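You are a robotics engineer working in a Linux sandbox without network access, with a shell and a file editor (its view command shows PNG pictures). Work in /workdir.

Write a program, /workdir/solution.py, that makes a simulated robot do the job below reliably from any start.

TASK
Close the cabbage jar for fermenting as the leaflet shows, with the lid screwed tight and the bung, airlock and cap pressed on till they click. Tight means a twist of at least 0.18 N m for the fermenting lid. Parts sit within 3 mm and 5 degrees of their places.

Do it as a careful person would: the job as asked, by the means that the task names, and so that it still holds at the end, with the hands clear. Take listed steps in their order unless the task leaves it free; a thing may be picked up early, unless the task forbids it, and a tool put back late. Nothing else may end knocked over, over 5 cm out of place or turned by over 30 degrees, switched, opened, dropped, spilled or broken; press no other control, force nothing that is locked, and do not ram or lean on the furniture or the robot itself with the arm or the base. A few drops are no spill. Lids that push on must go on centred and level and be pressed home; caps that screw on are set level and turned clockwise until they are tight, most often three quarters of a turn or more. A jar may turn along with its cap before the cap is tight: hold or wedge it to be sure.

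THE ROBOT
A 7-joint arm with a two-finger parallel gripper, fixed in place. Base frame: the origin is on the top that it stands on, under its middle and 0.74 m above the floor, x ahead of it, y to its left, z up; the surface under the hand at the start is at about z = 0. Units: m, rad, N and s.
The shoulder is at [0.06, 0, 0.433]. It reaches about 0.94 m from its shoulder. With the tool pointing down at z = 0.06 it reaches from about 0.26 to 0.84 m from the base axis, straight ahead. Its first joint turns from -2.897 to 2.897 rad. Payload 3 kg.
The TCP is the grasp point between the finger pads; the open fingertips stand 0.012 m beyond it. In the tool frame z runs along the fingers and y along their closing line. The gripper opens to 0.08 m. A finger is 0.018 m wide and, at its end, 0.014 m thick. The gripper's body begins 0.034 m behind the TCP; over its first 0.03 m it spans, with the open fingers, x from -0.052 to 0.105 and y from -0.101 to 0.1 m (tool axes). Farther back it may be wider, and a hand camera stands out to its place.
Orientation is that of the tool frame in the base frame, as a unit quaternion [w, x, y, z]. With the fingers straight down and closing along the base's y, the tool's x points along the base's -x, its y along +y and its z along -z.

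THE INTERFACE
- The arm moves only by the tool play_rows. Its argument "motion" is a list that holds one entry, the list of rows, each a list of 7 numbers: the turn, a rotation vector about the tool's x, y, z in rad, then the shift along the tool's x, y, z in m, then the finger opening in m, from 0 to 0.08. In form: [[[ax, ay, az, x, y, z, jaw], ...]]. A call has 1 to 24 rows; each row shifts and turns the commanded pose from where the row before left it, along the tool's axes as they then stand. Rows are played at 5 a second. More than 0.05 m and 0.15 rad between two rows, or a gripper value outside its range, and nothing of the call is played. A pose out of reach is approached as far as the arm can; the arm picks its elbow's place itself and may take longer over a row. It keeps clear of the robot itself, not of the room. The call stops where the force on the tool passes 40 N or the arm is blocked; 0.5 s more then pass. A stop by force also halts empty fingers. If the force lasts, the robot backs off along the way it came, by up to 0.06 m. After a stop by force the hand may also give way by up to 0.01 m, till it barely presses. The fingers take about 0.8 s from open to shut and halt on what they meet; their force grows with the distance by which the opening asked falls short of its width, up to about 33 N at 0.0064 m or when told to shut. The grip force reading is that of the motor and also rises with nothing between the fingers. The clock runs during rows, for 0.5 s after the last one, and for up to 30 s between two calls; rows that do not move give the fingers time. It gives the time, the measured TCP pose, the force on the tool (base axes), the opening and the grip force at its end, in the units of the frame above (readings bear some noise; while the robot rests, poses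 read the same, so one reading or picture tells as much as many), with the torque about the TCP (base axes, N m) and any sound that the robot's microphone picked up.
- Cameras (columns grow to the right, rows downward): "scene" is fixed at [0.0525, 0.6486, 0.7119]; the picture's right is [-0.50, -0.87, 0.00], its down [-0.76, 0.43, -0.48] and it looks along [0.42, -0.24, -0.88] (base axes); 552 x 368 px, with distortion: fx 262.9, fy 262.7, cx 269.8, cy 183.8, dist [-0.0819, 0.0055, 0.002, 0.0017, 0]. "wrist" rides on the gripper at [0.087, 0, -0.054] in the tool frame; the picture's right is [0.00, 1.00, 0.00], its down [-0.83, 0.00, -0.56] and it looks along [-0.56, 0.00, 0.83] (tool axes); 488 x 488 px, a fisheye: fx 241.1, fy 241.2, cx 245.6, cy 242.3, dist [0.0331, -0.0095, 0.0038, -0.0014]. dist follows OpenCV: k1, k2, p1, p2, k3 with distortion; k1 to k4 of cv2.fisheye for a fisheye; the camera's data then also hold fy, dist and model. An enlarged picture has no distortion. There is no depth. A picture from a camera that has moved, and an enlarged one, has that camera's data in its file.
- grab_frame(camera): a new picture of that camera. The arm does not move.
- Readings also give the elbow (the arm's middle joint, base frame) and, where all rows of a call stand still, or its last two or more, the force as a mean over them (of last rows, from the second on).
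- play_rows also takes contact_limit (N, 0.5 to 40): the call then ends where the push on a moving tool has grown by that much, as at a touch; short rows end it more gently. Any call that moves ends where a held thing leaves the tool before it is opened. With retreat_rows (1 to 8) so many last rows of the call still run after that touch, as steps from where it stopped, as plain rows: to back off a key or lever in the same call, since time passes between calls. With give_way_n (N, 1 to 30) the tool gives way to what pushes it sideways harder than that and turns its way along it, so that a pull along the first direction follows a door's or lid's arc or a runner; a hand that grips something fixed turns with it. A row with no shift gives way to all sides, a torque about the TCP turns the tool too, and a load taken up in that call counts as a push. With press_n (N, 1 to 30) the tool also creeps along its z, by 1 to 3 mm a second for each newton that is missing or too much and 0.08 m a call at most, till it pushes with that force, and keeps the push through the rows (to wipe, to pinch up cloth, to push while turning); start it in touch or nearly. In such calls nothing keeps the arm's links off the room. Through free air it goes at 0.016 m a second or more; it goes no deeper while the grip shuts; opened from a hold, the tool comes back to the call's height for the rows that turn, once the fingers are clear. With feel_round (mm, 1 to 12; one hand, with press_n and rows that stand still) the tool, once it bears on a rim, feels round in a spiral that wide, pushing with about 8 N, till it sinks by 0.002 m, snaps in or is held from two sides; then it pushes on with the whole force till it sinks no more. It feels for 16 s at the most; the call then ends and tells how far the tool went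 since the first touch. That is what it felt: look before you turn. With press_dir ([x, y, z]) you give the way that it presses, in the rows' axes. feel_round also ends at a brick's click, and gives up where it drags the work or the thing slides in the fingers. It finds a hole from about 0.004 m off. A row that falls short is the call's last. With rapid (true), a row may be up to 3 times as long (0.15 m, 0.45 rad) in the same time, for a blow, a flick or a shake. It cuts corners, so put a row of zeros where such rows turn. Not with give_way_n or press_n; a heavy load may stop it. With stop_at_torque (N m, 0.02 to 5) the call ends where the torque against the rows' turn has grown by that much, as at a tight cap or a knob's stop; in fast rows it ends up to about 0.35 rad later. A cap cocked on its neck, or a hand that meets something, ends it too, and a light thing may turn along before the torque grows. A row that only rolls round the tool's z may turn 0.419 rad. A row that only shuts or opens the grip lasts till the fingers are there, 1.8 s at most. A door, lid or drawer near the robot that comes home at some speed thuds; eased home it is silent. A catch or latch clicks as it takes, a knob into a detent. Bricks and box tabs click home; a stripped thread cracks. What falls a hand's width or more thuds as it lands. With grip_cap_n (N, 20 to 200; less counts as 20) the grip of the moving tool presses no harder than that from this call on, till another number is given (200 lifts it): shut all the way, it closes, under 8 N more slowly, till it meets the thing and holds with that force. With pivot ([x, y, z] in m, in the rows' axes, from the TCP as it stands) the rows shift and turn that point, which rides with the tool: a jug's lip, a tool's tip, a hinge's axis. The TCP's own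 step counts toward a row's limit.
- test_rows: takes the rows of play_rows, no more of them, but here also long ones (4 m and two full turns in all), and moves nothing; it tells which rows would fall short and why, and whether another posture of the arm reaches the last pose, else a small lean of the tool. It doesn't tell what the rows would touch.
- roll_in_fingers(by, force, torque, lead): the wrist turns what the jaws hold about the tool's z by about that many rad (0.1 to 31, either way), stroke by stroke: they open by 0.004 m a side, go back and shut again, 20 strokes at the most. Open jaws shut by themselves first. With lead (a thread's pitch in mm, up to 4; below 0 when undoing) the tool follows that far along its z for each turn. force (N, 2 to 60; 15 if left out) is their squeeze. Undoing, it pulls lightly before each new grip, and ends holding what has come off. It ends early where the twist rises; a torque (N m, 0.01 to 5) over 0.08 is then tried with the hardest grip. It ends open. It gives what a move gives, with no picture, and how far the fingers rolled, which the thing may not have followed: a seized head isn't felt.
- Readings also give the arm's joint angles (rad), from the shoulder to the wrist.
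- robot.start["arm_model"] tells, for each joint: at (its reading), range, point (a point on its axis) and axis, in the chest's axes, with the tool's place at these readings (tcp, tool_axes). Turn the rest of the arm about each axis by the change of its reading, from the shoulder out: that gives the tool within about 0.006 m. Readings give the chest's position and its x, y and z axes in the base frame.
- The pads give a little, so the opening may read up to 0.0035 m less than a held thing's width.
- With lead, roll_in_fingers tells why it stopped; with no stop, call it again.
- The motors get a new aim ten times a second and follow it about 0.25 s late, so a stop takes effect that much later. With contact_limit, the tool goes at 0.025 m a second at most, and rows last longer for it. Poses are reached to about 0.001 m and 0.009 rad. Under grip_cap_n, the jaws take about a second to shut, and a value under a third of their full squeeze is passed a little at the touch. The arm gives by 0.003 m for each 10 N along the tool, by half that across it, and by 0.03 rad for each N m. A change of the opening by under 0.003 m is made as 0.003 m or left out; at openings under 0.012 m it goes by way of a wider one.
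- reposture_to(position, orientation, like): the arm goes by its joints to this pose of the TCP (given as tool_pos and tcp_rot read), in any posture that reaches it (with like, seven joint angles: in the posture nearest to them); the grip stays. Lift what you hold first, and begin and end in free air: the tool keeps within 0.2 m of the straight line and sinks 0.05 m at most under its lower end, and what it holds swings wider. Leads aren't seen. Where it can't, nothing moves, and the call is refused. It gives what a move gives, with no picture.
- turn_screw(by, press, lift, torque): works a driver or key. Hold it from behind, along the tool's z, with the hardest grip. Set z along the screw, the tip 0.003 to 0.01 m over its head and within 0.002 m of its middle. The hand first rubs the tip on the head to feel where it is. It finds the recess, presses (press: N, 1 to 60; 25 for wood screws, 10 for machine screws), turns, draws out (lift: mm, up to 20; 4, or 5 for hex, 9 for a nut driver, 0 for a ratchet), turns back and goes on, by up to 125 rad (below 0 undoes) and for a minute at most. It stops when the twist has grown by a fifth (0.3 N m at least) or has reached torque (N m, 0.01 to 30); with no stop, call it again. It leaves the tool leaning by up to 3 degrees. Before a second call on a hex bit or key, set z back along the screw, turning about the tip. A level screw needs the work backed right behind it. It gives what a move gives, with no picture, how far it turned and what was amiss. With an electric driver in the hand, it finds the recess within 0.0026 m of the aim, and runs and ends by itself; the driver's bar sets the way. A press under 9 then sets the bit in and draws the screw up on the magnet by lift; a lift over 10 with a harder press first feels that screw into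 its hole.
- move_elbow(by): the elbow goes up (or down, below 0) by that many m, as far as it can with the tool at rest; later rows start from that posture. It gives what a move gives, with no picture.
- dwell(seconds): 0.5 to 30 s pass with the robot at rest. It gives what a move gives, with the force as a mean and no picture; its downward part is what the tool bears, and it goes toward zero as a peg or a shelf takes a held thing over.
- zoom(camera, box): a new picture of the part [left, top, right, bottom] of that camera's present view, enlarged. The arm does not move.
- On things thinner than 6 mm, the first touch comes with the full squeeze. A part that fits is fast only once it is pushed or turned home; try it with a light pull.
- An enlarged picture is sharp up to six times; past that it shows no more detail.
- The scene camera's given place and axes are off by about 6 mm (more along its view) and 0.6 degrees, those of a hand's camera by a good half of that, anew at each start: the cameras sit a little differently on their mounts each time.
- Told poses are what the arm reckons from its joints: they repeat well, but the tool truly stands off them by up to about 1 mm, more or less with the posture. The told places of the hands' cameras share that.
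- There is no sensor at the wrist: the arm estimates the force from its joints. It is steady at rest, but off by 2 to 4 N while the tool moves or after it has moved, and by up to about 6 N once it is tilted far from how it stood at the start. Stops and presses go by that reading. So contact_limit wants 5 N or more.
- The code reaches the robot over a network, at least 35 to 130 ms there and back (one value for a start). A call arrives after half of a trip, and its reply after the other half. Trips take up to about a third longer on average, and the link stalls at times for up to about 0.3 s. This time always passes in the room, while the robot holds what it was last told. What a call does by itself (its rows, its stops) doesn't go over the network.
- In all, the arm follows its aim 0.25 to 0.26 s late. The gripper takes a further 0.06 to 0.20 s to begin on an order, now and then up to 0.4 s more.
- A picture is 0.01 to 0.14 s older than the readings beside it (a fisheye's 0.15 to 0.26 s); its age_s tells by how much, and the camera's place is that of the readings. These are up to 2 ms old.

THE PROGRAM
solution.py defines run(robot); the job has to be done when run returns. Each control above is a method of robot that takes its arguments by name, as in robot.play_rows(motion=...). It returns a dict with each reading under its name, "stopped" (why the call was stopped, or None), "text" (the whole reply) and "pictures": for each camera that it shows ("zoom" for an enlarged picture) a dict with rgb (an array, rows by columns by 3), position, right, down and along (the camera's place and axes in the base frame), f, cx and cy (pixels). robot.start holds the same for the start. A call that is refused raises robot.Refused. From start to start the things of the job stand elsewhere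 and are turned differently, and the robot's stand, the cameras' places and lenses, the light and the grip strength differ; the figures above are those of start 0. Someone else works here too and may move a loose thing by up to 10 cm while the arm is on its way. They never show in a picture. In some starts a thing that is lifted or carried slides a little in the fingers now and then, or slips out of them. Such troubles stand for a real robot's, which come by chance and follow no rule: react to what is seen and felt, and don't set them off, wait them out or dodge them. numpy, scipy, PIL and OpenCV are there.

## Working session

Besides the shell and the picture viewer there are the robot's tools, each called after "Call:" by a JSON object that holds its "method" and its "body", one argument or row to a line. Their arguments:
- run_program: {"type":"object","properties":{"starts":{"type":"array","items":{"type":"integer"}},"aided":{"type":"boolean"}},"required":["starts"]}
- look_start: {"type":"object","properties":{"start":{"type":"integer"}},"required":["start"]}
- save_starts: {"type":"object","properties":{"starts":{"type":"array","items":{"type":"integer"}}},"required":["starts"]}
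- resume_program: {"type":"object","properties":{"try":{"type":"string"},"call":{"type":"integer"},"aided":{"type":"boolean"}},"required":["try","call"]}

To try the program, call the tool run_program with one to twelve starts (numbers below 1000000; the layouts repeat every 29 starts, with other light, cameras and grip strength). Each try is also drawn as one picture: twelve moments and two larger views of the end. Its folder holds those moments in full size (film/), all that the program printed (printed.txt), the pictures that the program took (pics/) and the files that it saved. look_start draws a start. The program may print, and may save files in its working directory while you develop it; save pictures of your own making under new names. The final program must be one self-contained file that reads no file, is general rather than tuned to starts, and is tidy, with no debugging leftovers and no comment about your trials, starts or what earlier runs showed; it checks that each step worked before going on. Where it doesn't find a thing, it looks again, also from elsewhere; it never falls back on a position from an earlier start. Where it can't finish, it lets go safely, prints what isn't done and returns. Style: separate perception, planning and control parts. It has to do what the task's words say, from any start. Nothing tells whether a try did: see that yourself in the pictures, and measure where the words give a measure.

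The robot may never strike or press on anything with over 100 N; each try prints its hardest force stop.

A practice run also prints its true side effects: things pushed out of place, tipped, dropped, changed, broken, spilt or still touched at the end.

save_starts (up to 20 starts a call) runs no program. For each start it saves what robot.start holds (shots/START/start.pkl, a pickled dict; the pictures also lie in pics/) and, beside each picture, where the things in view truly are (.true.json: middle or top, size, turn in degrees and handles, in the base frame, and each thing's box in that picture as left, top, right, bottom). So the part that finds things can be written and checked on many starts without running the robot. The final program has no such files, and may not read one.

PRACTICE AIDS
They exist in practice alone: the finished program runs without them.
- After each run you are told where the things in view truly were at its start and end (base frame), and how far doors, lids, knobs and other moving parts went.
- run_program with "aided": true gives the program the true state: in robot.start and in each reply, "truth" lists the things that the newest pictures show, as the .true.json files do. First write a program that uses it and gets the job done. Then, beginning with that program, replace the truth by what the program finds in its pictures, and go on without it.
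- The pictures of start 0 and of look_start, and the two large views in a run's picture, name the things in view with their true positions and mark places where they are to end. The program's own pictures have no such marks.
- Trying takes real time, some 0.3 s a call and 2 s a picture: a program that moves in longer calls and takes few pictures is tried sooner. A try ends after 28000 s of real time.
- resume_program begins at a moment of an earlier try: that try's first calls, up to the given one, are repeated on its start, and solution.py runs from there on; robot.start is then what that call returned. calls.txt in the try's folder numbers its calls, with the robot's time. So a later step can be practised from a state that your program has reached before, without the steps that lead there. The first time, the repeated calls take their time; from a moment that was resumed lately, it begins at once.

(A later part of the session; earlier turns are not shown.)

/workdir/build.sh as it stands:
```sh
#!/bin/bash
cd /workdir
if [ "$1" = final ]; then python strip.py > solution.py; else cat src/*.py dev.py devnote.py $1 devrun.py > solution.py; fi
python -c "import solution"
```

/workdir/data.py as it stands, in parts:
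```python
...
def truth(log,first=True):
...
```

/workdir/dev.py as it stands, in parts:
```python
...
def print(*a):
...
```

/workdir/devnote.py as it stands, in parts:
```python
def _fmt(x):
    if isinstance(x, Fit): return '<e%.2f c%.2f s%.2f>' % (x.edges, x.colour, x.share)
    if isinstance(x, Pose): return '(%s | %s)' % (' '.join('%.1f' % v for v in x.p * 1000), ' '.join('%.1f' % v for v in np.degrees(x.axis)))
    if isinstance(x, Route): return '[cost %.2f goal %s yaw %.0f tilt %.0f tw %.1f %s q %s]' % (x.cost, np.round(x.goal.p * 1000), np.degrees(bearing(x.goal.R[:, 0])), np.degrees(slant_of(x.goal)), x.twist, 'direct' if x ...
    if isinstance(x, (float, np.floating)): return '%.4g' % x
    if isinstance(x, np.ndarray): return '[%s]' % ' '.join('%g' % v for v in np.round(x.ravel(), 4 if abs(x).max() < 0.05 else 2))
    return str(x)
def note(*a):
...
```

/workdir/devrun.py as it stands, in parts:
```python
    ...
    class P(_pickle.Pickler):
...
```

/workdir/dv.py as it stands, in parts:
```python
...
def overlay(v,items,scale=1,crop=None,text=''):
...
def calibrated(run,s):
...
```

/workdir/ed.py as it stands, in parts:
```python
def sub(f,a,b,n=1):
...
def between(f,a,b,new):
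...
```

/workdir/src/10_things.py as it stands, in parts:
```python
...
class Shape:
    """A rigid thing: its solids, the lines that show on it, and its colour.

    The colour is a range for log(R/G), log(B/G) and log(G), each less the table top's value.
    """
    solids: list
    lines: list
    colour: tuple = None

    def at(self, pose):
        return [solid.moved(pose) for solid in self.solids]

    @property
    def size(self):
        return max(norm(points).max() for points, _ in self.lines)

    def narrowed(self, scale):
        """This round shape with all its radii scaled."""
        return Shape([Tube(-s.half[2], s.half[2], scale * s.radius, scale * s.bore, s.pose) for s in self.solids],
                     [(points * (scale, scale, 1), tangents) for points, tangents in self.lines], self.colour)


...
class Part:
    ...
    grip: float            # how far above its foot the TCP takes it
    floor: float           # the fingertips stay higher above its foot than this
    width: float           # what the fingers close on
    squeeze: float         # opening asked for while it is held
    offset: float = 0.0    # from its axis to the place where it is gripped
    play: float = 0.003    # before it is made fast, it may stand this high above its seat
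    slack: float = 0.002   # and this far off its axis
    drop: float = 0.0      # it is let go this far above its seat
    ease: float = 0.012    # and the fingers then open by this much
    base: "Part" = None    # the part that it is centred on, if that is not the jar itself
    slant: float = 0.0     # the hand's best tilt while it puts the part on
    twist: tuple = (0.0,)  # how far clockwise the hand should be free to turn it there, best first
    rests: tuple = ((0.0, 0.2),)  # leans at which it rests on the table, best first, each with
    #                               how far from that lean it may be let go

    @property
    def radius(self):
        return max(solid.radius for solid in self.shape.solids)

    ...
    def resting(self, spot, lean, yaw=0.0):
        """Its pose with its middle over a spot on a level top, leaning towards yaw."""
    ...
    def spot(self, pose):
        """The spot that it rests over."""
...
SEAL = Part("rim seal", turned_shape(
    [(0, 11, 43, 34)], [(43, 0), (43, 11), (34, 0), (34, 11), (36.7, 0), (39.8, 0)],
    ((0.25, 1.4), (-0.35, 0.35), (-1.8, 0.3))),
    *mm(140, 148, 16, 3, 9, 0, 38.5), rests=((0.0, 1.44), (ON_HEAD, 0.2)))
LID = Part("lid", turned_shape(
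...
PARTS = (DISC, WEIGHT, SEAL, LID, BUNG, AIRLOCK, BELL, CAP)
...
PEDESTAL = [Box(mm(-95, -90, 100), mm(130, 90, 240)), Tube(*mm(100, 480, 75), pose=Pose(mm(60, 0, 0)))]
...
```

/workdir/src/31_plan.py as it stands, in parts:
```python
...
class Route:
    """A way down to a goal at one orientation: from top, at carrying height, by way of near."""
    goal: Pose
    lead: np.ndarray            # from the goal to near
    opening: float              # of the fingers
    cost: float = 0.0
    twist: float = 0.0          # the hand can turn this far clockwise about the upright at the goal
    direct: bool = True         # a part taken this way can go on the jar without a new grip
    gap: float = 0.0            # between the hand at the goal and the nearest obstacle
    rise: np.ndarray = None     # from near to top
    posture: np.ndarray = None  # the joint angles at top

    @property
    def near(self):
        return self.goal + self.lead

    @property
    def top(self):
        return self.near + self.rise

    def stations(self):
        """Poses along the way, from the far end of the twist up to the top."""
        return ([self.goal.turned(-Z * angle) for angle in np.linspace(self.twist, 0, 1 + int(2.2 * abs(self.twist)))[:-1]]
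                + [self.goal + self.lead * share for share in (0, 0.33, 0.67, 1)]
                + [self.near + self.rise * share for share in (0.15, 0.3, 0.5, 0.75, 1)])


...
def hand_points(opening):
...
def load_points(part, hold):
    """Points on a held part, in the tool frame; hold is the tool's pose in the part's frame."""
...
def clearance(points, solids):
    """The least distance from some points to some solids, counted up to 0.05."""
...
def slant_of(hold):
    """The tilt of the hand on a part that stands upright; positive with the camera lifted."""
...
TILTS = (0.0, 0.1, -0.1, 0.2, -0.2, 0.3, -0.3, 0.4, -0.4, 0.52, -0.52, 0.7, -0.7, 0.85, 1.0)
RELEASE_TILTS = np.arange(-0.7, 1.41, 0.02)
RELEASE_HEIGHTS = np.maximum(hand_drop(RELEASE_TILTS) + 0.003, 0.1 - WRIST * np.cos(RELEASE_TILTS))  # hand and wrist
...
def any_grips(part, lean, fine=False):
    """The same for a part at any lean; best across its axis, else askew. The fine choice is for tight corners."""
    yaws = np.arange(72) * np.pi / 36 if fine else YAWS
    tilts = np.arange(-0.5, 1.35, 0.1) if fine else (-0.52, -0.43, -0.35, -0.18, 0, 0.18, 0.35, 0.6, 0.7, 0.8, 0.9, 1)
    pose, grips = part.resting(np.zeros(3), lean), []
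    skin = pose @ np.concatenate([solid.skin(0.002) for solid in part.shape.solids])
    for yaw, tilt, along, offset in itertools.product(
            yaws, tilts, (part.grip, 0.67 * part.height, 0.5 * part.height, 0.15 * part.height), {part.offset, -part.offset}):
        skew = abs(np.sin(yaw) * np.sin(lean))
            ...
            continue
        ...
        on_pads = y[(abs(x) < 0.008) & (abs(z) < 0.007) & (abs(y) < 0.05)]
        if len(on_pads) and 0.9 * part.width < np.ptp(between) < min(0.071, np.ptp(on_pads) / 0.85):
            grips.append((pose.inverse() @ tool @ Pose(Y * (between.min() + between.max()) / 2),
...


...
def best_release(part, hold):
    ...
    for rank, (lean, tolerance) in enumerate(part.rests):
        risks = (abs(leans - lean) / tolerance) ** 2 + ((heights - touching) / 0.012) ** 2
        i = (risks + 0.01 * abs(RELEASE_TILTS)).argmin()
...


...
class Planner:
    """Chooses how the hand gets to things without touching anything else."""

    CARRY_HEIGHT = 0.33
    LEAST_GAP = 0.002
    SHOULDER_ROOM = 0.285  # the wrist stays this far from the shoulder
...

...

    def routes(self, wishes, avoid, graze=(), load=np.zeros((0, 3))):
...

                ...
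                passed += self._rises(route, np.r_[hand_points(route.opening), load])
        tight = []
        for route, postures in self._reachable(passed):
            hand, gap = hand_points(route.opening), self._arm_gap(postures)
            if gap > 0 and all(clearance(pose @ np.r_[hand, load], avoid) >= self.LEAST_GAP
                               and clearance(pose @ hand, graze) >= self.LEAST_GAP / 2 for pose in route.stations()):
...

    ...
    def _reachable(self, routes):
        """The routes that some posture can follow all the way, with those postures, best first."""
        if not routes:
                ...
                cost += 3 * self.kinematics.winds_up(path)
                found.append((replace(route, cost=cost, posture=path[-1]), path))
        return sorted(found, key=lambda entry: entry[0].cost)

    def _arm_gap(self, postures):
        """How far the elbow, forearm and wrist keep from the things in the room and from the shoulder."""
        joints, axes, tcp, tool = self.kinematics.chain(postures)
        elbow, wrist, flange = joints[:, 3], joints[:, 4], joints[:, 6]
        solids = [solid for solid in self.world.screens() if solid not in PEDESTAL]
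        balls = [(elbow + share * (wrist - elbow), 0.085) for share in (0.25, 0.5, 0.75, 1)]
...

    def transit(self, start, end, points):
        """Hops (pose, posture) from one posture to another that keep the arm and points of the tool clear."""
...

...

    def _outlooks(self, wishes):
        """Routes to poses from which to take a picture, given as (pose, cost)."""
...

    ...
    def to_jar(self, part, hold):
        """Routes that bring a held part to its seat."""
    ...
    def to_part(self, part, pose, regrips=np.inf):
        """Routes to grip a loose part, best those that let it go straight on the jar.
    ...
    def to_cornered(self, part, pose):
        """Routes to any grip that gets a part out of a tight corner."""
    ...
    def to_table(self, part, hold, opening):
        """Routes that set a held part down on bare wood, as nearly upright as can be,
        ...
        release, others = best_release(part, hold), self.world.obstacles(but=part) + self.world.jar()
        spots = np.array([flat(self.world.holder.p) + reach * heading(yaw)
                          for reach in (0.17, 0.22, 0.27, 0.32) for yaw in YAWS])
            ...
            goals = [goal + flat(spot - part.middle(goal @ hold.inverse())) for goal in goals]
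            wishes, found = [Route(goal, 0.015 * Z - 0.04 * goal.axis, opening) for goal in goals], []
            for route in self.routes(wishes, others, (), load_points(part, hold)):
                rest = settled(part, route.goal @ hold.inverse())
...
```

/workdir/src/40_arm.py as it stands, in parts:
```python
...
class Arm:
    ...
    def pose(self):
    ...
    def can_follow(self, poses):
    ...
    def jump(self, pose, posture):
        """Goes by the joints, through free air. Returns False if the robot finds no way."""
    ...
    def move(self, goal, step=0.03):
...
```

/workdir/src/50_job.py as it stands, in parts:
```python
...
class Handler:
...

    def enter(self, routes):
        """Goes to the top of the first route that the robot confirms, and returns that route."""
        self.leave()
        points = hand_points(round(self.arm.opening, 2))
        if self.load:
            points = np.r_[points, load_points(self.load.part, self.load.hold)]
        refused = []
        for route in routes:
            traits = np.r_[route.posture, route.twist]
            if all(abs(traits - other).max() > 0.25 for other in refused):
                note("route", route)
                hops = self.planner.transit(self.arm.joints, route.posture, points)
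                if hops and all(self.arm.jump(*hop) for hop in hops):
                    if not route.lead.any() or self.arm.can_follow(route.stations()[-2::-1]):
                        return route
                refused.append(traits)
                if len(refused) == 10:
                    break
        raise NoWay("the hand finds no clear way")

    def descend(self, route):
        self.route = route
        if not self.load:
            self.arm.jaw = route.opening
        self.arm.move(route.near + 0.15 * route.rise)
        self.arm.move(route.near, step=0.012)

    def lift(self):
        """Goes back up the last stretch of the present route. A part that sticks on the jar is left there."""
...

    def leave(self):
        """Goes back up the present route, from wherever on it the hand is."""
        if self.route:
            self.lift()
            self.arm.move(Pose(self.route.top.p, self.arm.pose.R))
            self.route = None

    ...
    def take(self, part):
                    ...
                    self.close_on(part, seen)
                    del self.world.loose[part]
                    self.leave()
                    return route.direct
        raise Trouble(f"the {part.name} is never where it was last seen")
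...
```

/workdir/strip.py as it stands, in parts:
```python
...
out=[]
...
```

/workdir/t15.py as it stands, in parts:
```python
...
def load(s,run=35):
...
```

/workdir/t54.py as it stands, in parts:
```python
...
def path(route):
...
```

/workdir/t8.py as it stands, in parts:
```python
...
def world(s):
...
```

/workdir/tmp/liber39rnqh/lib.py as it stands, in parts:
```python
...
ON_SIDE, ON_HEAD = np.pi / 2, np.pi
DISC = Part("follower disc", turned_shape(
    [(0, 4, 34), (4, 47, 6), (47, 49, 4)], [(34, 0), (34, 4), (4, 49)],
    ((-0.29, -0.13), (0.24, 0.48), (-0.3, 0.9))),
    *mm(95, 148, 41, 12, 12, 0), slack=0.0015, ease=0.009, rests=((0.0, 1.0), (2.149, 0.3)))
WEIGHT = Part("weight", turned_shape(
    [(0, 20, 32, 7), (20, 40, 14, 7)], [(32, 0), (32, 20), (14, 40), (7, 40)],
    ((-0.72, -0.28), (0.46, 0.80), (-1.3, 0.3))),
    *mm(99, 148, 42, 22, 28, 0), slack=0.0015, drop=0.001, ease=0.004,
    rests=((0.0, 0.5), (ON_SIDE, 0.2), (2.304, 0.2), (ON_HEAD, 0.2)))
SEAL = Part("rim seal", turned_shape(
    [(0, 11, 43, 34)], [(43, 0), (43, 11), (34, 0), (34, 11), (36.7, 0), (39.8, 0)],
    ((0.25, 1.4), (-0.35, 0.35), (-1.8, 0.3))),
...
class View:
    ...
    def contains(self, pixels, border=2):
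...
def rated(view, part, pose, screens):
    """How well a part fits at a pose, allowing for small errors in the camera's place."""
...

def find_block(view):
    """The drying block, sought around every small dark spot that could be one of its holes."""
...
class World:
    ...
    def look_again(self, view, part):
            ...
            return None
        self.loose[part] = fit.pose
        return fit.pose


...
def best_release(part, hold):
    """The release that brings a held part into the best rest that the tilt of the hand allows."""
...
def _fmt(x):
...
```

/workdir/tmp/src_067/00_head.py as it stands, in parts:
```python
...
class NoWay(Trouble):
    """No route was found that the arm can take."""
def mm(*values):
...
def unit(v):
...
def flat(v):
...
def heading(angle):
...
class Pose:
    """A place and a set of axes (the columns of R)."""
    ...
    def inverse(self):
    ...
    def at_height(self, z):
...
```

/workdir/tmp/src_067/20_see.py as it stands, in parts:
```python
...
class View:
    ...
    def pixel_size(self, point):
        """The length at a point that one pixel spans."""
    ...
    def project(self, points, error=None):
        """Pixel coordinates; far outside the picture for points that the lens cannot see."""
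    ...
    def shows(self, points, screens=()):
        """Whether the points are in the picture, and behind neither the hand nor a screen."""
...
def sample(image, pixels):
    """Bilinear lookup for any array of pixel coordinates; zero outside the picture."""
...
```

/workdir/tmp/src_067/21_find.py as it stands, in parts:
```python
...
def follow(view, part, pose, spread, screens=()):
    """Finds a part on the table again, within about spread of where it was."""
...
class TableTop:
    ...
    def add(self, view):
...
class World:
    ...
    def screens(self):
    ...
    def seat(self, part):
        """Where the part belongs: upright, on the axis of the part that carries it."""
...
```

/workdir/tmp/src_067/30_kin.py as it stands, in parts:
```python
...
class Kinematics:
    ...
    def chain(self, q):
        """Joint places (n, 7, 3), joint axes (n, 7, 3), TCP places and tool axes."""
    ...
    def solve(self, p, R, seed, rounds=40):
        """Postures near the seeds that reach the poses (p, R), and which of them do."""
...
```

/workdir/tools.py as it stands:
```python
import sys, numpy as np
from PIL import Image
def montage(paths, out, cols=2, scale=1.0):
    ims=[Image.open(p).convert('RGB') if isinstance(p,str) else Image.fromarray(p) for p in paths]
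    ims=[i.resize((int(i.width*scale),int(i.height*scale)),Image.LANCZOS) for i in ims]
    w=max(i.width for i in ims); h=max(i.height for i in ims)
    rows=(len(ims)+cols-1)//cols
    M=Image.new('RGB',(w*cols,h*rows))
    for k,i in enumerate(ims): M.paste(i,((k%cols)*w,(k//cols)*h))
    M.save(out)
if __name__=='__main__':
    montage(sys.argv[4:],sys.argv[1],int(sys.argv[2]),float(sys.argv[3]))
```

```bash
cd /workdir && python - <<'E'
from ed import *
sub('plan','''    rise: np.ndarray = None     # from near to top
    posture: np.ndarray = None  # the joint angles at top
''','''    rise: np.ndarray = None     # from near to top
    path: np.ndarray = None     # the joint angles at each of the stations
''')
sub('plan','''        tight = []
        for route, postures in self._reachable(passed):
            hand, gap = hand_points(route.opening), self._arm_gap(postures)
''','''        tight = []
        for route in self._reachable(passed):
            hand, gap = hand_points(route.opening), self._arm_gap(route.path)
''')
sub('plan','''with those postures, best first."""''','''best first."""''')
sub('plan','''                found.append((replace(route, cost=cost, posture=path[-1]), path))
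        return sorted(found, key=lambda entry: entry[0].cost)
''','''                found.append(replace(route, cost=cost, path=path))
        return sorted(found, key=lambda route: route.cost)
''')
sub('plan','''    CARRY_HEIGHT = 0.33
''','''    CARRY_HEIGHT = 0.33    # clears everything on the table
    CLUTTER_HEIGHT = 0.14  # only the leaflet and the jar stand higher
''')
between('plan','    def transit(self','    def _outlooks','''    def _gaps(self, posture, points):
        """The room around some points of the tool, and that around the arm."""
        points = self.kinematics.pose(posture) @ points
        room = min(clearance(points, self.world.screens()), points[:, 2].min() - self.CLUTTER_HEIGHT)
        return np.array([room, self._arm_gap(posture)])

    def _passes(self, start, end, points, needed):
        """Whether the needed gaps are kept on the way from one posture to another."""
        way = np.linspace(start, end, 3 + int(abs(end - start).max() / 0.06))
        return all((self._gaps(q, points) > needed).all() for first in range(4) for q in way[first::4])

    def crossing(self, old, new, points):
        """The lowest stations of two routes between which the hand can swing over directly, counted from the top."""
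        exits, entries = ([k for k in range(-5, 0) if self._gaps(route.path[k], points)[0] > 0.045]
                          for route in (old, new))
        pairs = sorted(itertools.product(exits, entries),
                       key=lambda pair: old.stations()[pair[0]].p[2] + new.stations()[pair[1]].p[2])
        return next(((i, k) for i, k in pairs if self._passes(old.path[i], new.path[k], points, (0.038, 0))), (-1, -1))

    def transit(self, start, end, points):
        """Hops (pose, posture) from one posture to another that keep the arm and points of the tool clear."""
        needed = 0.7 * np.min([(0.045, 0.01), self._gaps(start, points), self._gaps(end, points)], 0) - (0, 0.015)
        here, middle, there = (self.kinematics.pose(q) for q in np.linspace(start, end, 3))
        height, outward = max(here.p[2], there.p[2]), unit(flat(middle.p - self.kinematics.foot))
        vias = [(middle.at_height(height + lift) + outward * shift, (start + end) / 2)
                for lift, shift in ((0.04, 0), (0.04, 0.1), (0.04, -0.1), (0.14, 0.05), (0.1, 0.2))]
        vias += [(here.at_height(height), start)]
        solved = (self.kinematics.solve(pose.p, pose.R, seed) for pose, seed in vias)
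        for way in itertools.chain([(start, end)], ((start, via[0], end) for via, reached in solved if reached[0])):
            legs = list(zip(way, way[1:]))
            if all(self._passes(*leg, points, needed) for leg in legs):
                hops = [q for a, b in legs for q in np.linspace(a, b, 2 + int(abs(b - a)[:6].max() / 1.1))[1:]]
                return [(self.kinematics.pose(q), q) for q in hops]
        return None

''')
between('job','    def enter(self','    def descend','''    def enter(self, routes):
        """Goes over to the first route that the robot confirms, and returns that route."""
        refused = []
        for route in routes:
            traits = np.r_[route.path[-1], route.twist]
            if all(abs(traits - other).max() > 0.25 for other in refused):
                if self.cross_to(route):
                    return route
                refused.append(traits)
                if len(refused) == 10:
                    break
        raise NoWay("the hand finds no clear way")

    def cross_to(self, route):
        """Goes from the present route to the upper stretch of another. A load goes no higher than it has to.
        Returns whether the hand got there, and can follow the rest of the route."""
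        points, stations = hand_points(round(self.arm.opening, 2)), (-1, -1)
        if self.load:
            points = np.r_[points, load_points(self.load.part, self.load.hold)]
            stations = self.planner.crossing(self.route, route, points) if self.route else stations
        note("route", route, stations)
        self.leave(stations[0])
        hops = self.planner.transit(self.arm.joints, route.path[stations[1]], points)
        if not hops or not all(self.arm.jump(*hop) for hop in hops):
            return False
        return not route.lead.any() or self.arm.can_follow(route.stations()[stations[1] - 1::-1])

''')
sub('job','''    def leave(self):
        """Goes back up the present route, from wherever on it the hand is."""
        if self.route:
            self.lift()
            self.arm.move(Pose(self.route.top.p, self.arm.pose.R))
''','''    def leave(self, station=-1):
        """Goes back up the present route, from wherever on it the hand is, to its top or another station."""
        if self.route:
            self.lift()
            self.arm.move(Pose(self.route.stations()[station].p, self.arm.pose.R))
''')
sub('job','''                    del self.world.loose[part]
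                    self.leave()
''','''                    del self.world.loose[part]
                    self.lift()
''')
sub('plan','''    @property
    def top(self):
        return self.near + self.rise

''','')
E
sed -i 's/np.round(x.posture, 1)/np.round(x.path[-1], 1)/' devnote.py
grep -n "\.posture\|\.top\b" src/*.py dev*.py t8.py t35.py; cat t8.py | head -80
```

```text
t8.py:34:            if j and P.transit(r.posture,j.posture,np.r_[hand_points(0.04),load_points(p,hold)]) is None: line+=' NO TRANSIT'
from dv import *
from lib import _fmt
import pickle,os
def world(s):
    f=f'tmp/world{s}.pkl'
    log=survey(s); T=truth(log); w=World()
    if not os.path.exists(f):
        V=views(log); wide=[v for v in V if v.cam=='wrist' and not v.zoom]
        for v in wide: w.table.add(v)
        j=T['cabbage jar']; w.holder=Pose(flat(j['centre']),turn(Z*np.radians(j['yaw'])))
        a=w._locate(wide,AIRLOCK,AIRLOCK.rests[:1],[0.])
        pickle.dump((w.table.wood,bearing(a.axis)),open(f,'wb'))
    w.table.wood,ya=pickle.load(open(f,'rb'))
    tp=lambda n:Pose(flat(T[n]['centre']),turn(Z*np.radians(T[n]['yaw'])))
    w.holder,w.leaflet,w.block=tp('cabbage jar'),tp('leaflet'),tp('drying block'); w.neck=Pose(w.holder.p)
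    place,across=w.leaflet.p,w.leaflet.R[:,1]; w.wall=w.table.edge(place,across*np.sign(across@(place-w.holder.p)))
    for p in PARTS: w.loose[p]=p.resting(flat(T[NAME[p]]["centre"]),p.rests[0][0],ya*(p is AIRLOCK))
    return w,Kinematics(log[0][2])
if __name__=='__main__':
  for s in map(int,sys.argv[1:]):
    w,k=world(s); P=Planner(k,w); print('==',s,'jar r %.3f'%norm(w.holder.p-k.foot),[(lambda r:r and round(1000*norm(flat(r.goal.p-w.holder.p))))(next(P.over_jar(i),None)) for i in (1,0,-1)])
    for p in PARTS:
        t0=time.time(); pose=w.loose[p]; r=next(P.to_part(p,pose),None); t1=time.time()-t0
        line='%-7s r%.2f '%(p.name[-7:],norm(flat(pose.p)-k.foot))
        if r is None: print(line,'NO PICK',round(t1,1))
        else:
            hold=pose.inverse()@r.goal; line+='c%.1f t%.0f sk%.0f '%(r.cost,np.degrees(slant_of(r.goal)),np.degrees(np.arcsin(hold.R[2,1])))
            if not r.direct:
                r2=next(P.to_table(p,hold,r.opening),None); line+='REGRIP '+(str(np.round(r2.goal.p,2)) if r2 else 'NOWHERE')
                if r2:
                    pose=settled(p,r2.goal@hold.inverse()); r=next(P.to_part(p,pose)); hold=pose.inverse()@r.goal
            j=next(P.to_jar(p,hold),None)
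            line+=' jar '+('c%.1f t%.0f tw%.1f'%(j.cost,np.degrees(slant_of(j.goal)),j.twist) if j else 'NONE')
            if j and P.transit(r.posture,j.posture,np.r_[hand_points(0.04),load_points(p,hold)]) is None: line+=' NO TRANSIT'
            if not r.direct or r.cost>2.5 or (j and abs(slant_of(j.goal))>0.1) or 'NO' in line or 'REG' in line or p is AIRLOCK: print(line,'%.1fs %.1fs'%(t1,time.time()-t0))
        del w.loose[p]; w.fitted[p]=w.seat(p)
```

```bash
cd /workdir && ./build.sh && head -20 dv.py && cat > t57.py <<'E'
from t8 import *
for s in map(int,sys.argv[1:]):
    w,k=world(s); P=Planner(k,w); out=[]
    for p in PARTS:
        pose=w.loose[p]; r=next(P.to_part(p,pose),None)
        del w.loose[p]
        if r is not None:
            hold=pose.inverse()@r.goal
            j=next(P.to_jar(p,hold) if r.direct else P.to_table(p,hold,r.opening),None)
            if j:
                pts=np.r_[hand_points(round(p.width,2)),load_points(p,hold)]
                t0=time.time(); a,b=P.crossing(r,j,pts); h=P.transit(r.path[a],j.path[b],pts); t=time.time()-t0
                low=lambda q:1000*(k.pose(q)@pts)[:,2].min()
                out.append('%s %.0f>%.0f h%s %.1fs'%(p.name[-4:],low(r.path[a]),low(j.path[b]),h and len(h),t))
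        w.fitted[p]=w.seat(p)
    print(s,*out,sep=' | ')
E
sed -i 's/r.posture,j.posture/r.path[-1],j.path[-1]/' t8.py; timeout 550 python t57.py 0 1 2 3 4 5 6 7 8 9
```

```text
import importlib,subprocess,sys,glob,numpy as np,cv2,time
from data import *
from tools import montage
import os,tempfile; _d=tempfile.mkdtemp(dir='/workdir/tmp',prefix='lib'); import atexit,shutil; atexit.register(shutil.rmtree,_d)
open(_d+'/lib.py','w').write(''.join(open(f).read() for f in sorted(glob.glob('/workdir/src/*.py')))+open('/workdir/devnote.py').read())
sys.path.insert(0,_d)
import lib as S
from lib import *
NAME={DISC:'follower disc',WEIGHT:'stoneware weight',SEAL:'rim seal',LID:'fermenting lid',BUNG:'rubber bung',AIRLOCK:'airlock',BELL:'airlock bell',CAP:'airlock cap'}
def toolpose(r): return Pose(r['tool_pos'],Rotation.from_quat(np.roll(r['tcp_rot'],-1)).as_matrix())
def views(log):
    cams={'wrist':Camera(),'scene':Camera()}; out=[]; last=None
    for n,(name,k,r,tag) in enumerate(log):
        if not isinstance(r,dict): continue
        if 'tool_pos' in r: last=r
        for cam,p in (r.get('pictures') or {}).items():
            c=k.get('camera','wrist' if cam=='zoom' else cam); t=toolpose(last)
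            hand=[s.moved(t) for s in (HAND_BODY[:2] if c=='wrist' else HAND_BODY)+fingers(last['opening'])]
            v=View(p,cams[c],hand); v.tag=tag; v.n=n; v.cam=c; v.zoom=cam=='zoom'; v.reading=t; v.opening=last['opening']; v.truth={t['name']:t for t in r.get('truth') or []}
            if not v.zoom: v.learn_wood()
0 | disc 239>214 h1 0.2s | ight 238>214 h1 0.3s | seal 190>214 h1 0.3s | lid 240>216 h1 0.3s | bung 186>231 h1 0.1s | lock 258>192 h1 0.2s | bell 245>313 h1 0.4s | cap 191>313 h1 0.2s
1 | disc 239>214 h1 0.1s | ight 239>214 h1 0.1s | seal 190>214 h2 0.4s | lid 240>216 h2 0.2s | bung 186>231 h1 0.2s | lock 258>192 h1 0.3s | bell 317>190 h2 0.3s | cap 191>330 h1 0.2s
2 | disc 239>214 h1 0.1s | ight 239>214 h1 0.1s | seal 190>214 h1 0.1s | lid 240>216 h2 0.4s | bung 185>231 h1 0.1s | lock 190>192 h1 0.3s | bell 245>296 h2 0.2s | cap 191>313 h1 0.5s
3 | disc 239>214 h1 0.1s | ight 239>214 h2 0.3s | seal 189>214 h1 0.3s | lid 240>216 h1 0.4s | bung 186>231 h1 0.4s | lock 258>192 h1 0.2s | bell 243>257 h2 0.3s | cap 191>296 h1 0.6s
4 | disc 239>214 h1 0.1s | ight 239>214 h1 0.1s | seal 190>214 h2 0.2s | lid 240>216 h1 0.4s | bung 248>188 h1 0.1s | lock 258>192 h2 0.2s | bell 245>296 h1 0.3s | cap 191>296 h2 0.3s
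5 | disc 239>214 h1 0.1s | ight 239>214 h1 0.1s | seal 190>214 h1 0.3s | lid 240>216 h2 0.3s | bung 249>257 h1 0.1s | lock 186>189 h2 0.2s | bell 245>313 h1 0.4s | cap 327>296 h1 0.3s
6 | disc 239>214 h1 0.0s | ight 239>214 h2 0.2s | seal 190>214 h1 0.1s | lid 240>216 h1 0.2s | bung 186>231 h1 0.3s | lock 190>193 h1 0.2s | bell 245>313 h1 0.2s | cap 191>296 h2 0.3s
7 | disc 239>214 h1 0.0s | ight 239>214 h1 0.1s | seal 190>214 h2 0.2s | lid 240>216 h1 0.4s | bung 186>231 h1 0.3s | lock 189>191 h1 0.2s | bell 245>296 h1 0.5s | cap 191>296 h2 0.3s
8 | disc 239>214 h2 0.1s | ight 239>214 h1 0.2s | seal 188>247 h1 0.3s | lid 240>216 h1 0.1s | bung 186>231 h1 0.2s | lock 254>239 h2 0.3s | bell 245>313 h1 0.4s | cap 190>313 h1 0.5s
9 | disc 239>214 h1 0.1s | ight 239>214 h1 0.3s | seal 191>214 h2 0.3s | lid 240>216 h1 0.4s | bung 186>231 h1 0.3s | lock 326>261 h2 0.3s | bell 244>313 h1 0.1s | cap 259>296 h1 0.3s
```

```bash
cd /workdir && sed -n 20,60p dv.py; cat > t58.py <<'E'
from dv import *
out=calibrated(66,60)
V=out if isinstance(out,list) else out[0]
V=[v for v in V if v.zoom and v.n in (135,154,281,411)]
for v in V:
    t=v.truth['rim seal']; c=np.array(t['centre']); 
    up=follow(v,SEAL,SEAL.resting(flat(c),0.0),0.005)
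    print(v.n,t['tilt'],S._fmt(up),'px mm',v.pixel_size(c)*1000)
    rs=np.arange(31,46.1,0.5); ang=np.linspace(0,2*np.pi,180,endpoint=False)
    pts=up.pose.p+Z*0.011+mm(*rs)[:,None,None]*heading(ang)[None]
    g=sample(v.tint[...,0]+v.tint[...,2],v.project(pts))
    ok=v.shows(pts)
    print('  ',' '.join('%.1f:%.2f'%(r,np.median(x[o])) for r,x,o in zip(rs,g,ok)))
E
python t58.py
```

```text
            if not v.zoom: v.learn_wood()
            out.append(v)
    return out
def overlay(v,items,scale=1,crop=None,text=''):
    im=v.rgb.copy(); o=np.zeros(2)
    if crop is not None:
        c=v.project(crop[0]); h=crop[1]/v.pixel_size(crop[0]); scale=crop[2]/(2*h); o=c-h
        im=cv2.warpAffine(im,np.array([[scale,0,-o[0]*scale],[0,scale,-o[1]*scale]]),(crop[2],crop[2]),flags=cv2.INTER_CUBIC)
    elif scale!=1: im=cv2.warpAffine(im,np.array([[scale,0,0],[0,scale,0.]]),tuple((v.size*scale).astype(int).tolist()),flags=cv2.INTER_CUBIC)
    for it in items:
        ol=Outline(v,*it)
        for p,b in zip(ol.pixels,ol.border): cv2.circle(im,tuple(np.round((p-o)*scale).astype(int).tolist()),1,(255,0,255) if b else (0,255,255),-1)
    if text: cv2.putText(im,text,(3,14),0,0.45,(255,255,255),3); cv2.putText(im,text,(3,14),0,0.45,(0,0,0),1)
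    return im
def calibrated(run,s):
    log=readlog(rundir(run,s)); V=views(log); import re as _re
    txt=open(rundir(run,s)+'/dev.txt').read(); m=_re.search(r'holder \((\S+) (\S+) (\S+) .*\[(.*)\]',txt)
    V[1].camera.error=np.array(m.group(4).split(),float)
    return log,V,mm(*map(float,m.groups()[:3]))Traceback (most recent call last):
  File "/workdir/t58.py", line 4, in <module>
    V=[v for v in V if v.zoom and v.n in (135,154,281,411)]
                       ^^^^^^
AttributeError: 'tuple' object has no attribute 'zoom'
```

```bash
cd /workdir && cat > t58.py <<'E'
from dv import *
log,V,h=calibrated(66,60)
V=[v for v in V if v.zoom and v.n in (135,154,281,411)]
ims=[]
for v in V:
    t=v.truth['rim seal']; c=np.array(t['centre']); 
    up=follow(v,SEAL,SEAL.resting(flat(c),0.0),0.005)
    dn=follow(v,SEAL,SEAL.resting(flat(c),np.pi),0.005)
    print(v.n,t['tilt'],S._fmt(up),S._fmt(dn),'px mm',v.pixel_size(c)*1000)
    rs=np.arange(33,44.1,0.5); ang=np.linspace(0,2*np.pi,180,endpoint=False)
    pts=up.pose.p+Z*0.011+mm(*rs)[:,None,None]*heading(ang)[None]
    g=sample(v.tint[...,0]+v.tint[...,2],v.project(pts))
    ok=v.shows(pts)
    print('  ',' '.join('%.1f:%.2f'%(r,np.median(x[o])) for r,x,o in zip(rs,g,ok)))
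    ims.append(overlay(v,[(SEAL.shape,dn.pose)],crop=(c,0.055,600)))
cv2.imwrite('tmp/m1.png',np.concatenate(ims[:2],1)[...,::-1])
E
python t58.py
```

```text
135 0 <e0.58 c0.93 s1.00> <e0.38 c0.94 s1.00> px mm 0.25287731974670036
   33.0:4.69 33.5:4.71 34.0:5.03 34.5:5.18 35.0:5.26 35.5:5.29 36.0:5.29 36.5:5.29 37.0:5.29 37.5:5.29 38.0:5.29 38.5:5.29 39.0:5.29 39.5:5.29 40.0:5.29 40.5:5.29 41.0:5.29 41.5:5.29 42.0:5.29 42.5:5.29 43.0:5.27 43.5:5.25 44.0:5.25
154 180 <e0.83 c0.98 s1.00> <e0.61 c0.97 s1.00> px mm 0.2529596431536405
   33.0:4.75 33.5:4.77 34.0:4.95 34.5:5.15 35.0:5.23 35.5:5.24 36.0:5.14 36.5:4.42 37.0:4.29 37.5:4.22 38.0:4.20 38.5:4.20 39.0:4.23 39.5:4.29 40.0:4.36 40.5:4.60 41.0:4.79 41.5:5.11 42.0:5.20 42.5:5.23 43.0:5.20 43.5:5.19 44.0:5.20
281 180 <e0.73 c0.94 s1.00> <e0.59 c0.92 s1.00> px mm 0.25036562563567333
   33.0:4.50 33.5:4.52 34.0:4.69 34.5:5.14 35.0:5.21 35.5:5.21 36.0:5.12 36.5:4.51 37.0:4.27 37.5:4.23 38.0:4.19 38.5:4.15 39.0:4.16 39.5:4.18 40.0:4.26 40.5:4.49 41.0:4.76 41.5:5.04 42.0:5.17 42.5:5.20 43.0:5.17 43.5:5.16 44.0:5.16Traceback (most recent call last):
  File "/workdir/t58.py", line 6, in <module>
    t=v.truth['rim seal']; c=np.array(t['centre']);
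      ~~~~~~~^^^^^^^^^^^^
KeyError: 'rim seal'
```

View /workdir/tmp/m1.png

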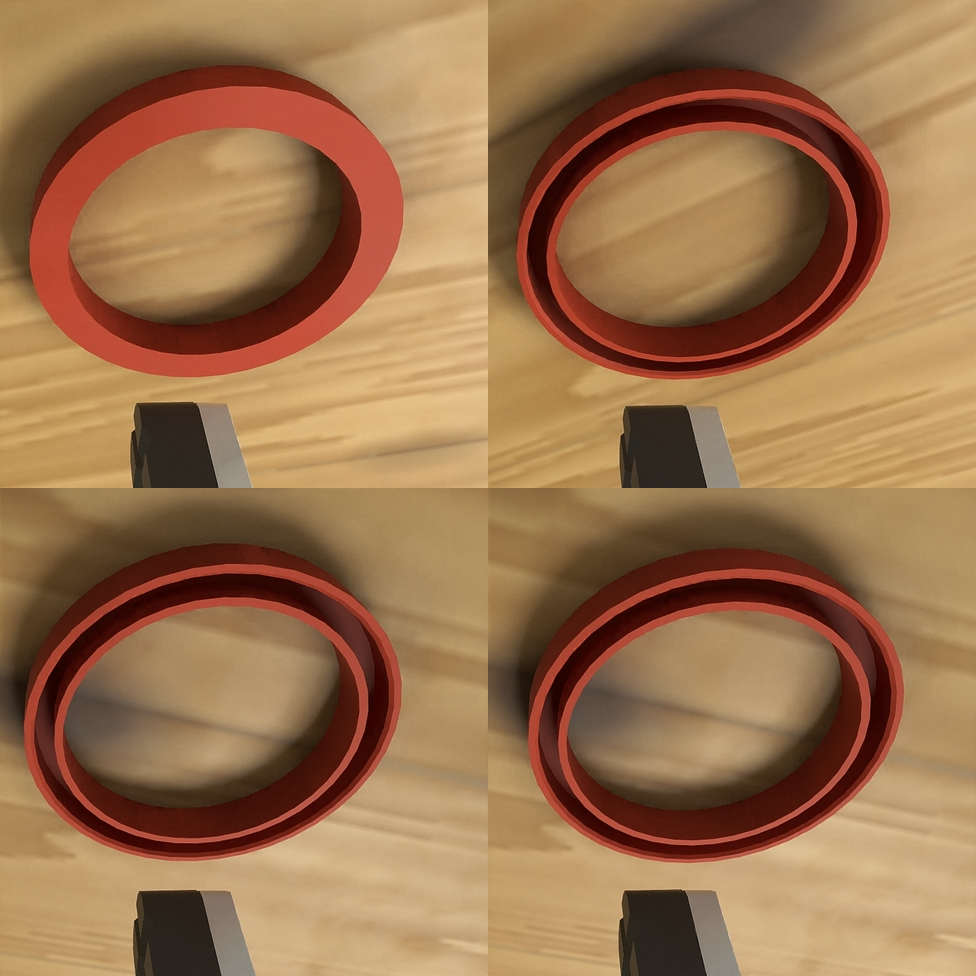

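```bash
cd /workdir && python - <<'E'
from ed import *
sub('things','(36.7, 0), (39.8, 0)]','(36.3, 0), (41.2, 0)]')
sub('find','''def find_block(view):''','''def seal_on_table(view, spot):
    """The pose of the seal that lies over a spot. On its head, it shows a dark groove between two bright rims."""
    rings = spot + Z * SEAL.height + mm(35.2, 38.7, 42.2)[:, None, None] * heading(np.arange(60) * np.pi / 30)
    inner, middle, outer = sample(view.tint[..., 0] + view.tint[..., 2], view.project(rings))
    darker = ((inner + outer) / 2 - middle)[view.shows(rings[1])]
    note("groove", np.median(darker))
    return SEAL.resting(spot, ON_HEAD * (np.mean(darker > 0.25) > 0.5))


def find_block(view):''')
sub('find','''        self.loose[part] = fit.pose
        return fit.pose
''','''        self.loose[part] = seal_on_table(view, part.spot(fit.pose)) if part is SEAL else fit.pose
        return self.loose[part]
''')
E
cat > t59.py <<'E'
from dv import *
import lib
lib.note=lambda *a:None
out=[]
for d in sorted(glob.glob('runs/06[3-6]_start*')):
    run,s=int(d[5:8]),int(d.split('start')[1])
    try: log,V,h=calibrated(run,s)
    except Exception as e: continue
    for v in V:
        t=v.truth.get('rim seal')
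        if v.zoom and t and t['centre'][2]<0.01 and v.opening>0.02 and v.contains(v.project(np.array(t['centre'])),150) and v.pixel_size(np.array(t['centre']))<0.0004:
            f=follow(v,SEAL,SEAL.resting(flat(np.array(t['centre'])),0.0),0.005); f=rated(v,SEAL,f.pose,[])
            got=[]; lib.note=lambda *a:got.append(a[1]); p=seal_on_table(v,SEAL.spot(f.pose))
            out.append('%d/%d:%d %.2f %.0f'%(run,s,t['tilt'],got[0],np.degrees(p.lean)))
print(*out,sep=' | ')
E
timeout 500 python t59.py
cat > t60.py <<'E'
from t8 import *
w,k=world(2); P=Planner(k,w)
for p in (DISC,WEIGHT): del w.loose[p]; w.fitted[p]=w.seat(p)
for xy in ((0.5,0.39),(0.3,0.2),(0.6,0.05),(0.38,0.14)):
    pose=SEAL.resting(np.array([*xy,0.]),np.pi); w.loose[SEAL]=pose; t0=time.time()
    r=next(itertools.chain(P.to_part(SEAL,pose),P.to_cornered(SEAL,pose)),None)
    if r is None: print(xy,'none'); continue
    hold=pose.inverse()@r.goal; print(xy,S._fmt(r),best_release(SEAL,hold)); del w.loose[SEAL]
    r2=next(P.to_table(SEAL,hold,r.opening),None); print('   ',r2 and S._fmt(r2),r2 and np.degrees((r2.goal@hold.inverse()).lean),time.time()-t0)
E
python t60.py
```

```text
63/10:0 -0.00 0 | 63/11:0 -0.00 0 | 63/2:0 0.00 0 | 63/9:0 -0.01 0 | 64/29:0 -0.00 0 | 64/30:0 -0.00 0 | 64/33:0 -0.00 0 | 64/34:0 -0.00 0 | 64/35:0 -0.01 0 | 64/36:0 -0.01 0 | 64/37:0 -0.00 0 | 65/31:0 -0.00 0 | 65/37:0 -0.00 0 | 65/38:0 -0.00 0 | 65/40:0 -0.00 0 | 65/41:0 -0.00 0 | 66/31:0 -0.00 0 | 66/39:0 -0.00 0 | 66/42:0 -0.01 0 | 66/43:0 -0.00 0 | 66/58:0 -0.00 0 | 66/59:0 -0.00 0 | 66/60:0 -0.01 0 | 66/60:180 1.01 180 | 66/60:180 1.04 180 | 66/62:0 -0.00 0
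(0.5, 0.39) [cost 5.43 goal [536. 400.  16.] yaw -75 tilt 0 tw 0.0 REGRIP q [ 0.7  0.3 -0.   1.9 -0.   0.9 -1.1]] Release(rank=1, risk=np.float64(4.148277434512402e-06), tilt=np.float64(6.661338147750939e-16), height=np.float64(0.015535031790281118))
    None None 2.205496311187744
(0.3, 0.2) [cost 5.52 goal [327. 227.  16.] yaw 135 tilt -0 tw 0.0 REGRIP q [ 0.7 -0.5 -0.   2.8 -0.   0.8  1.5]] Release(rank=1, risk=np.float64(4.148277434512402e-06), tilt=np.float64(6.661338147750939e-16), height=np.float64(0.01553503179028112))
    None None 2.968290328979492
(0.6, 0.05) [cost 5.64 goal [573.  23.  16.] yaw 135 tilt -0 tw 0.0 REGRIP q [ 0.   0.  -0.   2.3 -0.   0.8  0.8]] Release(rank=1, risk=np.float64(4.148277434512402e-06), tilt=np.float64(6.661338147750939e-16), height=np.float64(0.01553503179028112))
    None None 2.2767319679260254
(0.38, 0.14) [cost 5.76 goal [353. 167.  17.] yaw -135 tilt 10 tw 0.0 REGRIP q [ 0.6 -0.4 -0.   2.7 -0.1  1.  -0.2]] Release(rank=1, risk=np.float64(4.148277440065975e-06), tilt=np.float64(0.18000000000000083), height=np.float64(0.01695242226458272))
    None None 2.406834125518799
```

```bash
cd /workdir && python - <<'E'
from ed import *
sub('things','''    ease: float = 0.012    # and the fingers then open by this much
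''','''    ease: float = 0.012    # and the fingers then open by this much
    fall: float = 0.012    # when it is turned over on the table, it may be let go this high
''')
sub('things','''*mm(140, 148, 16, 3, 9, 0, 38.5), rests=((0.0, 1.44), (ON_HEAD, 0.2)))''','''*mm(140, 148, 16, 3, 9, 0, 38.5), fall=0.06, rests=((0.0, 1.5), (ON_HEAD, 0.2)))''')
sub('plan','((heights - touching) / 0.012) ** 2','((heights - touching) / part.fall) ** 2')
sub('plan','''            wishes, found = [Route(goal, 0.015 * Z - 0.04 * goal.axis, opening) for goal in goals], []
''','''            wishes, found = [Route(goal, 0.015 * Z - back * goal.axis, opening) for goal in goals], []
''')
sub('plan','''        spots = np.array([flat(self.world.holder.p)''','''        back = 0.04 + 1.6 * part.offset  # a finger has to come right out of a ring
        spots = np.array([flat(self.world.holder.p)''')
sub('plan','self._arm_gap(route.path)','self._arm_gap(route.path, [*avoid, *graze])')
sub('plan','''    def _arm_gap(self, postures):
        """How far the elbow, forearm and wrist keep from the things in the room and from the shoulder."""''','''    def _arm_gap(self, postures, solids):
        """How far the elbow, forearm and wrist keep from some solids, the table and the shoulder."""''')
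sub('plan','[solid for solid in self.world.screens() if solid not in PEDESTAL]','[solid for solid in solids if solid not in PEDESTAL]')
sub('plan','''        points = self.kinematics.pose(posture) @ points
        room = min(clearance(points, self.world.screens()), points[:, 2].min() - self.CLUTTER_HEIGHT)
        return np.array([room, self._arm_gap(posture)])''','''        points, solids = self.kinematics.pose(posture) @ points, self.world.screens()
        room = min(clearance(points, solids), points[:, 2].min() - self.CLUTTER_HEIGHT)
        return np.array([room, self._arm_gap(posture, solids)])''')
E
python t60.py
```

```text
(0.5, 0.39) [cost 5.43 goal [536. 400.  16.] yaw -75 tilt 0 tw 0.0 REGRIP q [ 0.7  0.3 -0.   1.9 -0.   0.9 -1.1]] Release(rank=1, risk=np.float64(4.148277434512402e-06), tilt=np.float64(6.661338147750939e-16), height=np.float64(0.015535031790281118))
    None None 2.0873634815216064
(0.3, 0.2) [cost 5.52 goal [327. 227.  16.] yaw 135 tilt -0 tw 0.0 REGRIP q [ 0.7 -0.5 -0.   2.8 -0.   0.8  1.5]] Release(rank=1, risk=np.float64(4.148277434512402e-06), tilt=np.float64(6.661338147750939e-16), height=np.float64(0.01553503179028112))
    None None 2.772425889968872
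(0.6, 0.05) [cost 5.64 goal [573.  23.  16.] yaw 135 tilt -0 tw 0.0 REGRIP q [ 0.   0.  -0.   2.3 -0.   0.8  0.8]] Release(rank=1, risk=np.float64(4.148277434512402e-06), tilt=np.float64(6.661338147750939e-16), height=np.float64(0.01553503179028112))
    None None 2.2175979614257812
(0.38, 0.14) [cost 5.76 goal [353. 167.  17.] yaw -135 tilt 10 tw 0.0 REGRIP q [ 0.6 -0.4 -0.   2.7 -0.1  1.  -0.2]] Release(rank=1, risk=np.float64(4.148277440065975e-06), tilt=np.float64(0.18000000000000083), height=np.float64(0.01695242226458272))
    None None 2.3896484375
```

```bash
cd /workdir && cat > t61.py <<'E'
from dv import *
pose=SEAL.resting(np.zeros(3),np.pi); seen=set()
for fine in (False,True):
  for hold,op,c in any_grips(SEAL,round(np.pi,3),fine):
    g=pose@hold; key=(fine,round(slant_of(g),2),round(g.p[2],3))
    if key in seen: continue
    seen.add(key); r=best_release(SEAL,hold); pts=g@hand_points(op)
    print(key,op,'c%.2f'%c,'rank',r.rank,'risk %.2f tilt %.2f h %.3f'%(r.risk,r.tilt,r.height),'low %.4f graze %.4f'%(pts[:,2].min(),clearance(pts,SEAL.shape.at(pose))))
E
python t61.py
```

```text
(False, np.float64(-0.18), np.float64(0.017)) 0.026 c0.25 rank 1 risk 0.00 tilt -0.18 h 0.017 low 0.0035 graze 0.0070
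(False, np.float64(0.0), np.float64(0.016)) 0.025 c0.18 rank 1 risk 0.00 tilt 0.00 h 0.016 low 0.0035 graze 0.0071
(False, np.float64(0.18), np.float64(0.017)) 0.026 c0.25 rank 1 risk 0.00 tilt 0.18 h 0.017 low 0.0035 graze 0.0070
(False, np.float64(0.7), np.float64(0.018)) 0.025 c0.46 rank 1 risk 0.00 tilt 0.70 h 0.019 low 0.0035 graze 0.0063
(False, np.float64(0.8), np.float64(0.018)) 0.025 c0.50 rank 1 risk 0.00 tilt 0.80 h 0.018 low 0.0035 graze 0.0065
(False, np.float64(0.9), np.float64(0.018)) 0.025 c0.54 rank 1 risk 0.00 tilt 0.90 h 0.018 low 0.0035 graze 0.0048
(False, np.float64(0.7), np.float64(0.019)) 0.026 c0.46 rank 1 risk 0.00 tilt 0.70 h 0.019 low 0.0035 graze 0.0067
(True, np.float64(-0.2), np.float64(0.017)) 0.026 c0.26 rank 1 risk 0.00 tilt -0.20 h 0.017 low 0.0035 graze 0.0069
(True, np.float64(-0.1), np.float64(0.016)) 0.026 c0.22 rank 1 risk 0.00 tilt -0.10 h 0.016 low 0.0035 graze 0.0074
(True, np.float64(0.0), np.float64(0.016)) 0.025 c0.18 rank 1 risk 0.00 tilt 0.00 h 0.016 low 0.0035 graze 0.0071
(True, np.float64(0.1), np.float64(0.016)) 0.026 c0.22 rank 1 risk 0.00 tilt 0.10 h 0.016 low 0.0035 graze 0.0074
(True, np.float64(0.2), np.float64(0.017)) 0.026 c0.26 rank 1 risk 0.00 tilt 0.20 h 0.017 low 0.0035 graze 0.0070
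(True, np.float64(0.6), np.float64(0.019)) 0.026 c0.42 rank 1 risk 0.00 tilt 0.60 h 0.019 low 0.0035 graze 0.0062
(True, np.float64(0.7), np.float64(0.018)) 0.026 c0.46 rank 1 risk 0.00 tilt 0.70 h 0.019 low 0.0035 graze 0.0068
(True, np.float64(0.8), np.float64(0.018)) 0.026 c0.50 rank 1 risk 0.00 tilt 0.80 h 0.018 low 0.0035 graze 0.0071
(True, np.float64(0.9), np.float64(0.018)) 0.026 c0.54 rank 1 risk 0.00 tilt 0.90 h 0.018 low 0.0035 graze 0.0048
(True, np.float64(-0.3), np.float64(0.018)) 0.026 c0.12 rank 1 risk 0.00 tilt -0.30 h 0.018 low 0.0035 graze 0.0067
(True, np.float64(0.3), np.float64(0.018)) 0.026 c0.30 rank 1 risk 0.00 tilt 0.30 h 0.018 low 0.0035 graze 0.0067
(True, np.float64(0.7), np.float64(0.019)) 0.026 c0.46 rank 1 risk 0.00 tilt 0.70 h 0.019 low 0.0035 graze 0.0067
(True, np.float64(0.6), np.float64(0.018)) 0.026 c0.42 rank 1 risk 0.00 tilt 0.60 h 0.019 low 0.0035 graze 0.0062
```

```bash
cd /workdir && python - <<'E'
from ed import *
sub('plan','np.ptp(on_pads) / 0.85)','np.ptp(on_pads) / 0.85 + 0.001)')
sub('plan','np.arange(-0.7, 1.41, 0.02)','np.arange(-0.7, 1.51, 0.02)')
E
python t61.py | grep -v "True"; python t60.py
```

```text
(False, np.float64(-0.43), np.float64(0.018)) 0.027 c0.35 rank 0 risk 0.87 tilt 1.34 h 0.052 low 0.0035 graze 0.0070
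(False, np.float64(-0.35), np.float64(0.018)) 0.027 c0.32 rank 0 risk 0.97 tilt 1.34 h 0.052 low 0.0035 graze 0.0073
(False, np.float64(-0.18), np.float64(0.017)) 0.026 c0.25 rank 1 risk 0.00 tilt -0.18 h 0.017 low 0.0035 graze 0.0070
(False, np.float64(0.0), np.float64(0.016)) 0.025 c0.18 rank 1 risk 0.00 tilt 0.00 h 0.016 low 0.0035 graze 0.0071
(False, np.float64(0.18), np.float64(0.017)) 0.026 c0.25 rank 1 risk 0.00 tilt 0.18 h 0.017 low 0.0035 graze 0.0070
(False, np.float64(0.35), np.float64(0.018)) 0.027 c0.32 rank 1 risk 0.00 tilt 0.36 h 0.018 low 0.0035 graze 0.0073
(False, np.float64(0.6), np.float64(0.019)) 0.026 c0.42 rank 1 risk 0.00 tilt 0.60 h 0.019 low 0.0035 graze 0.0062
(False, np.float64(0.7), np.float64(0.018)) 0.026 c0.46 rank 1 risk 0.00 tilt 0.70 h 0.019 low 0.0035 graze 0.0068
(False, np.float64(0.8), np.float64(0.018)) 0.026 c0.50 rank 1 risk 0.00 tilt 0.80 h 0.018 low 0.0035 graze 0.0071
(False, np.float64(0.9), np.float64(0.018)) 0.026 c0.54 rank 1 risk 0.00 tilt 0.90 h 0.018 low 0.0035 graze 0.0048
(False, np.float64(0.6), np.float64(0.018)) 0.026 c0.42 rank 1 risk 0.00 tilt 0.60 h 0.019 low 0.0035 graze 0.0063
(False, np.float64(0.7), np.float64(0.019)) 0.026 c0.46 rank 1 risk 0.00 tilt 0.70 h 0.019 low 0.0035 graze 0.0067
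(0.5, 0.39) [cost 4.84 goal [474. 416.  18.] yaw 45 tilt -25 tw 0.0 REGRIP q [ 0.8  0.5  0.   1.5  0.   1.6 -3.1]] Release(rank=0, risk=np.float64(0.8715142520407053), tilt=np.float64(1.3400000000000019), height=np.float64(0.0519619103602239))
    [cost 0.47 goal [451. 300.  52.] yaw -45 tilt 77 tw 0.0 direct q [ 1.1  0.3  0.1  2.1 -1.1  1.7 -0.6]] 78.60297406929138 4.651618480682373
(0.3, 0.2) [cost 4.84 goal [274. 226.  18.] yaw 45 tilt -25 tw 0.0 REGRIP q [ 0.8 -0.3  0.   2.6  0.   1.3 -3.1]] Release(rank=0, risk=np.float64(0.8715142520407053), tilt=np.float64(1.3400000000000019), height=np.float64(0.0519619103602239))
    [cost 0.47 goal [451. 300.  52.] yaw -45 tilt 77 tw 0.0 direct q [ 1.1  0.3  0.1  2.1 -1.1  1.7 -0.6]] 78.60297406929138 4.971860408782959
(0.6, 0.05) [cost 5.60 goal [568.  69.  18.] yaw -120 tilt -25 tw 0.0 REGRIP q [-0.3 -0.1  0.4  2.5  0.7  0.6 -1.6]] Release(rank=0, risk=np.float64(0.8709186854458829), tilt=np.float64(1.3400000000000019), height=np.float64(0.0519619103602239))
    [cost 0.47 goal [472. 273.  52.] yaw 120 tilt 77 tw 0.0 direct q [ 0.1  0.3 -0.1  2.   1.   1.8  0.6]] 78.57480136680641 4.17996072769165
(0.38, 0.14) [cost 5.03 goal [361. 172.  18.] yaw 30 tilt -25 tw 0.0 REGRIP q [ 0.5 -0.2 -0.   2.4 -0.   1.3 -3.1]] Release(rank=0, risk=np.float64(0.8715926763952841), tilt=np.float64(1.3400000000000019), height=np.float64(0.0519619103602239))
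    [cost 0.47 goal [451. 300.  52.] yaw -45 tilt 77 tw 0.0 direct q [ 1.1  0.3  0.1  2.1 -1.1  1.7 -0.6]] 78.60668286777707 4.318279266357422
```

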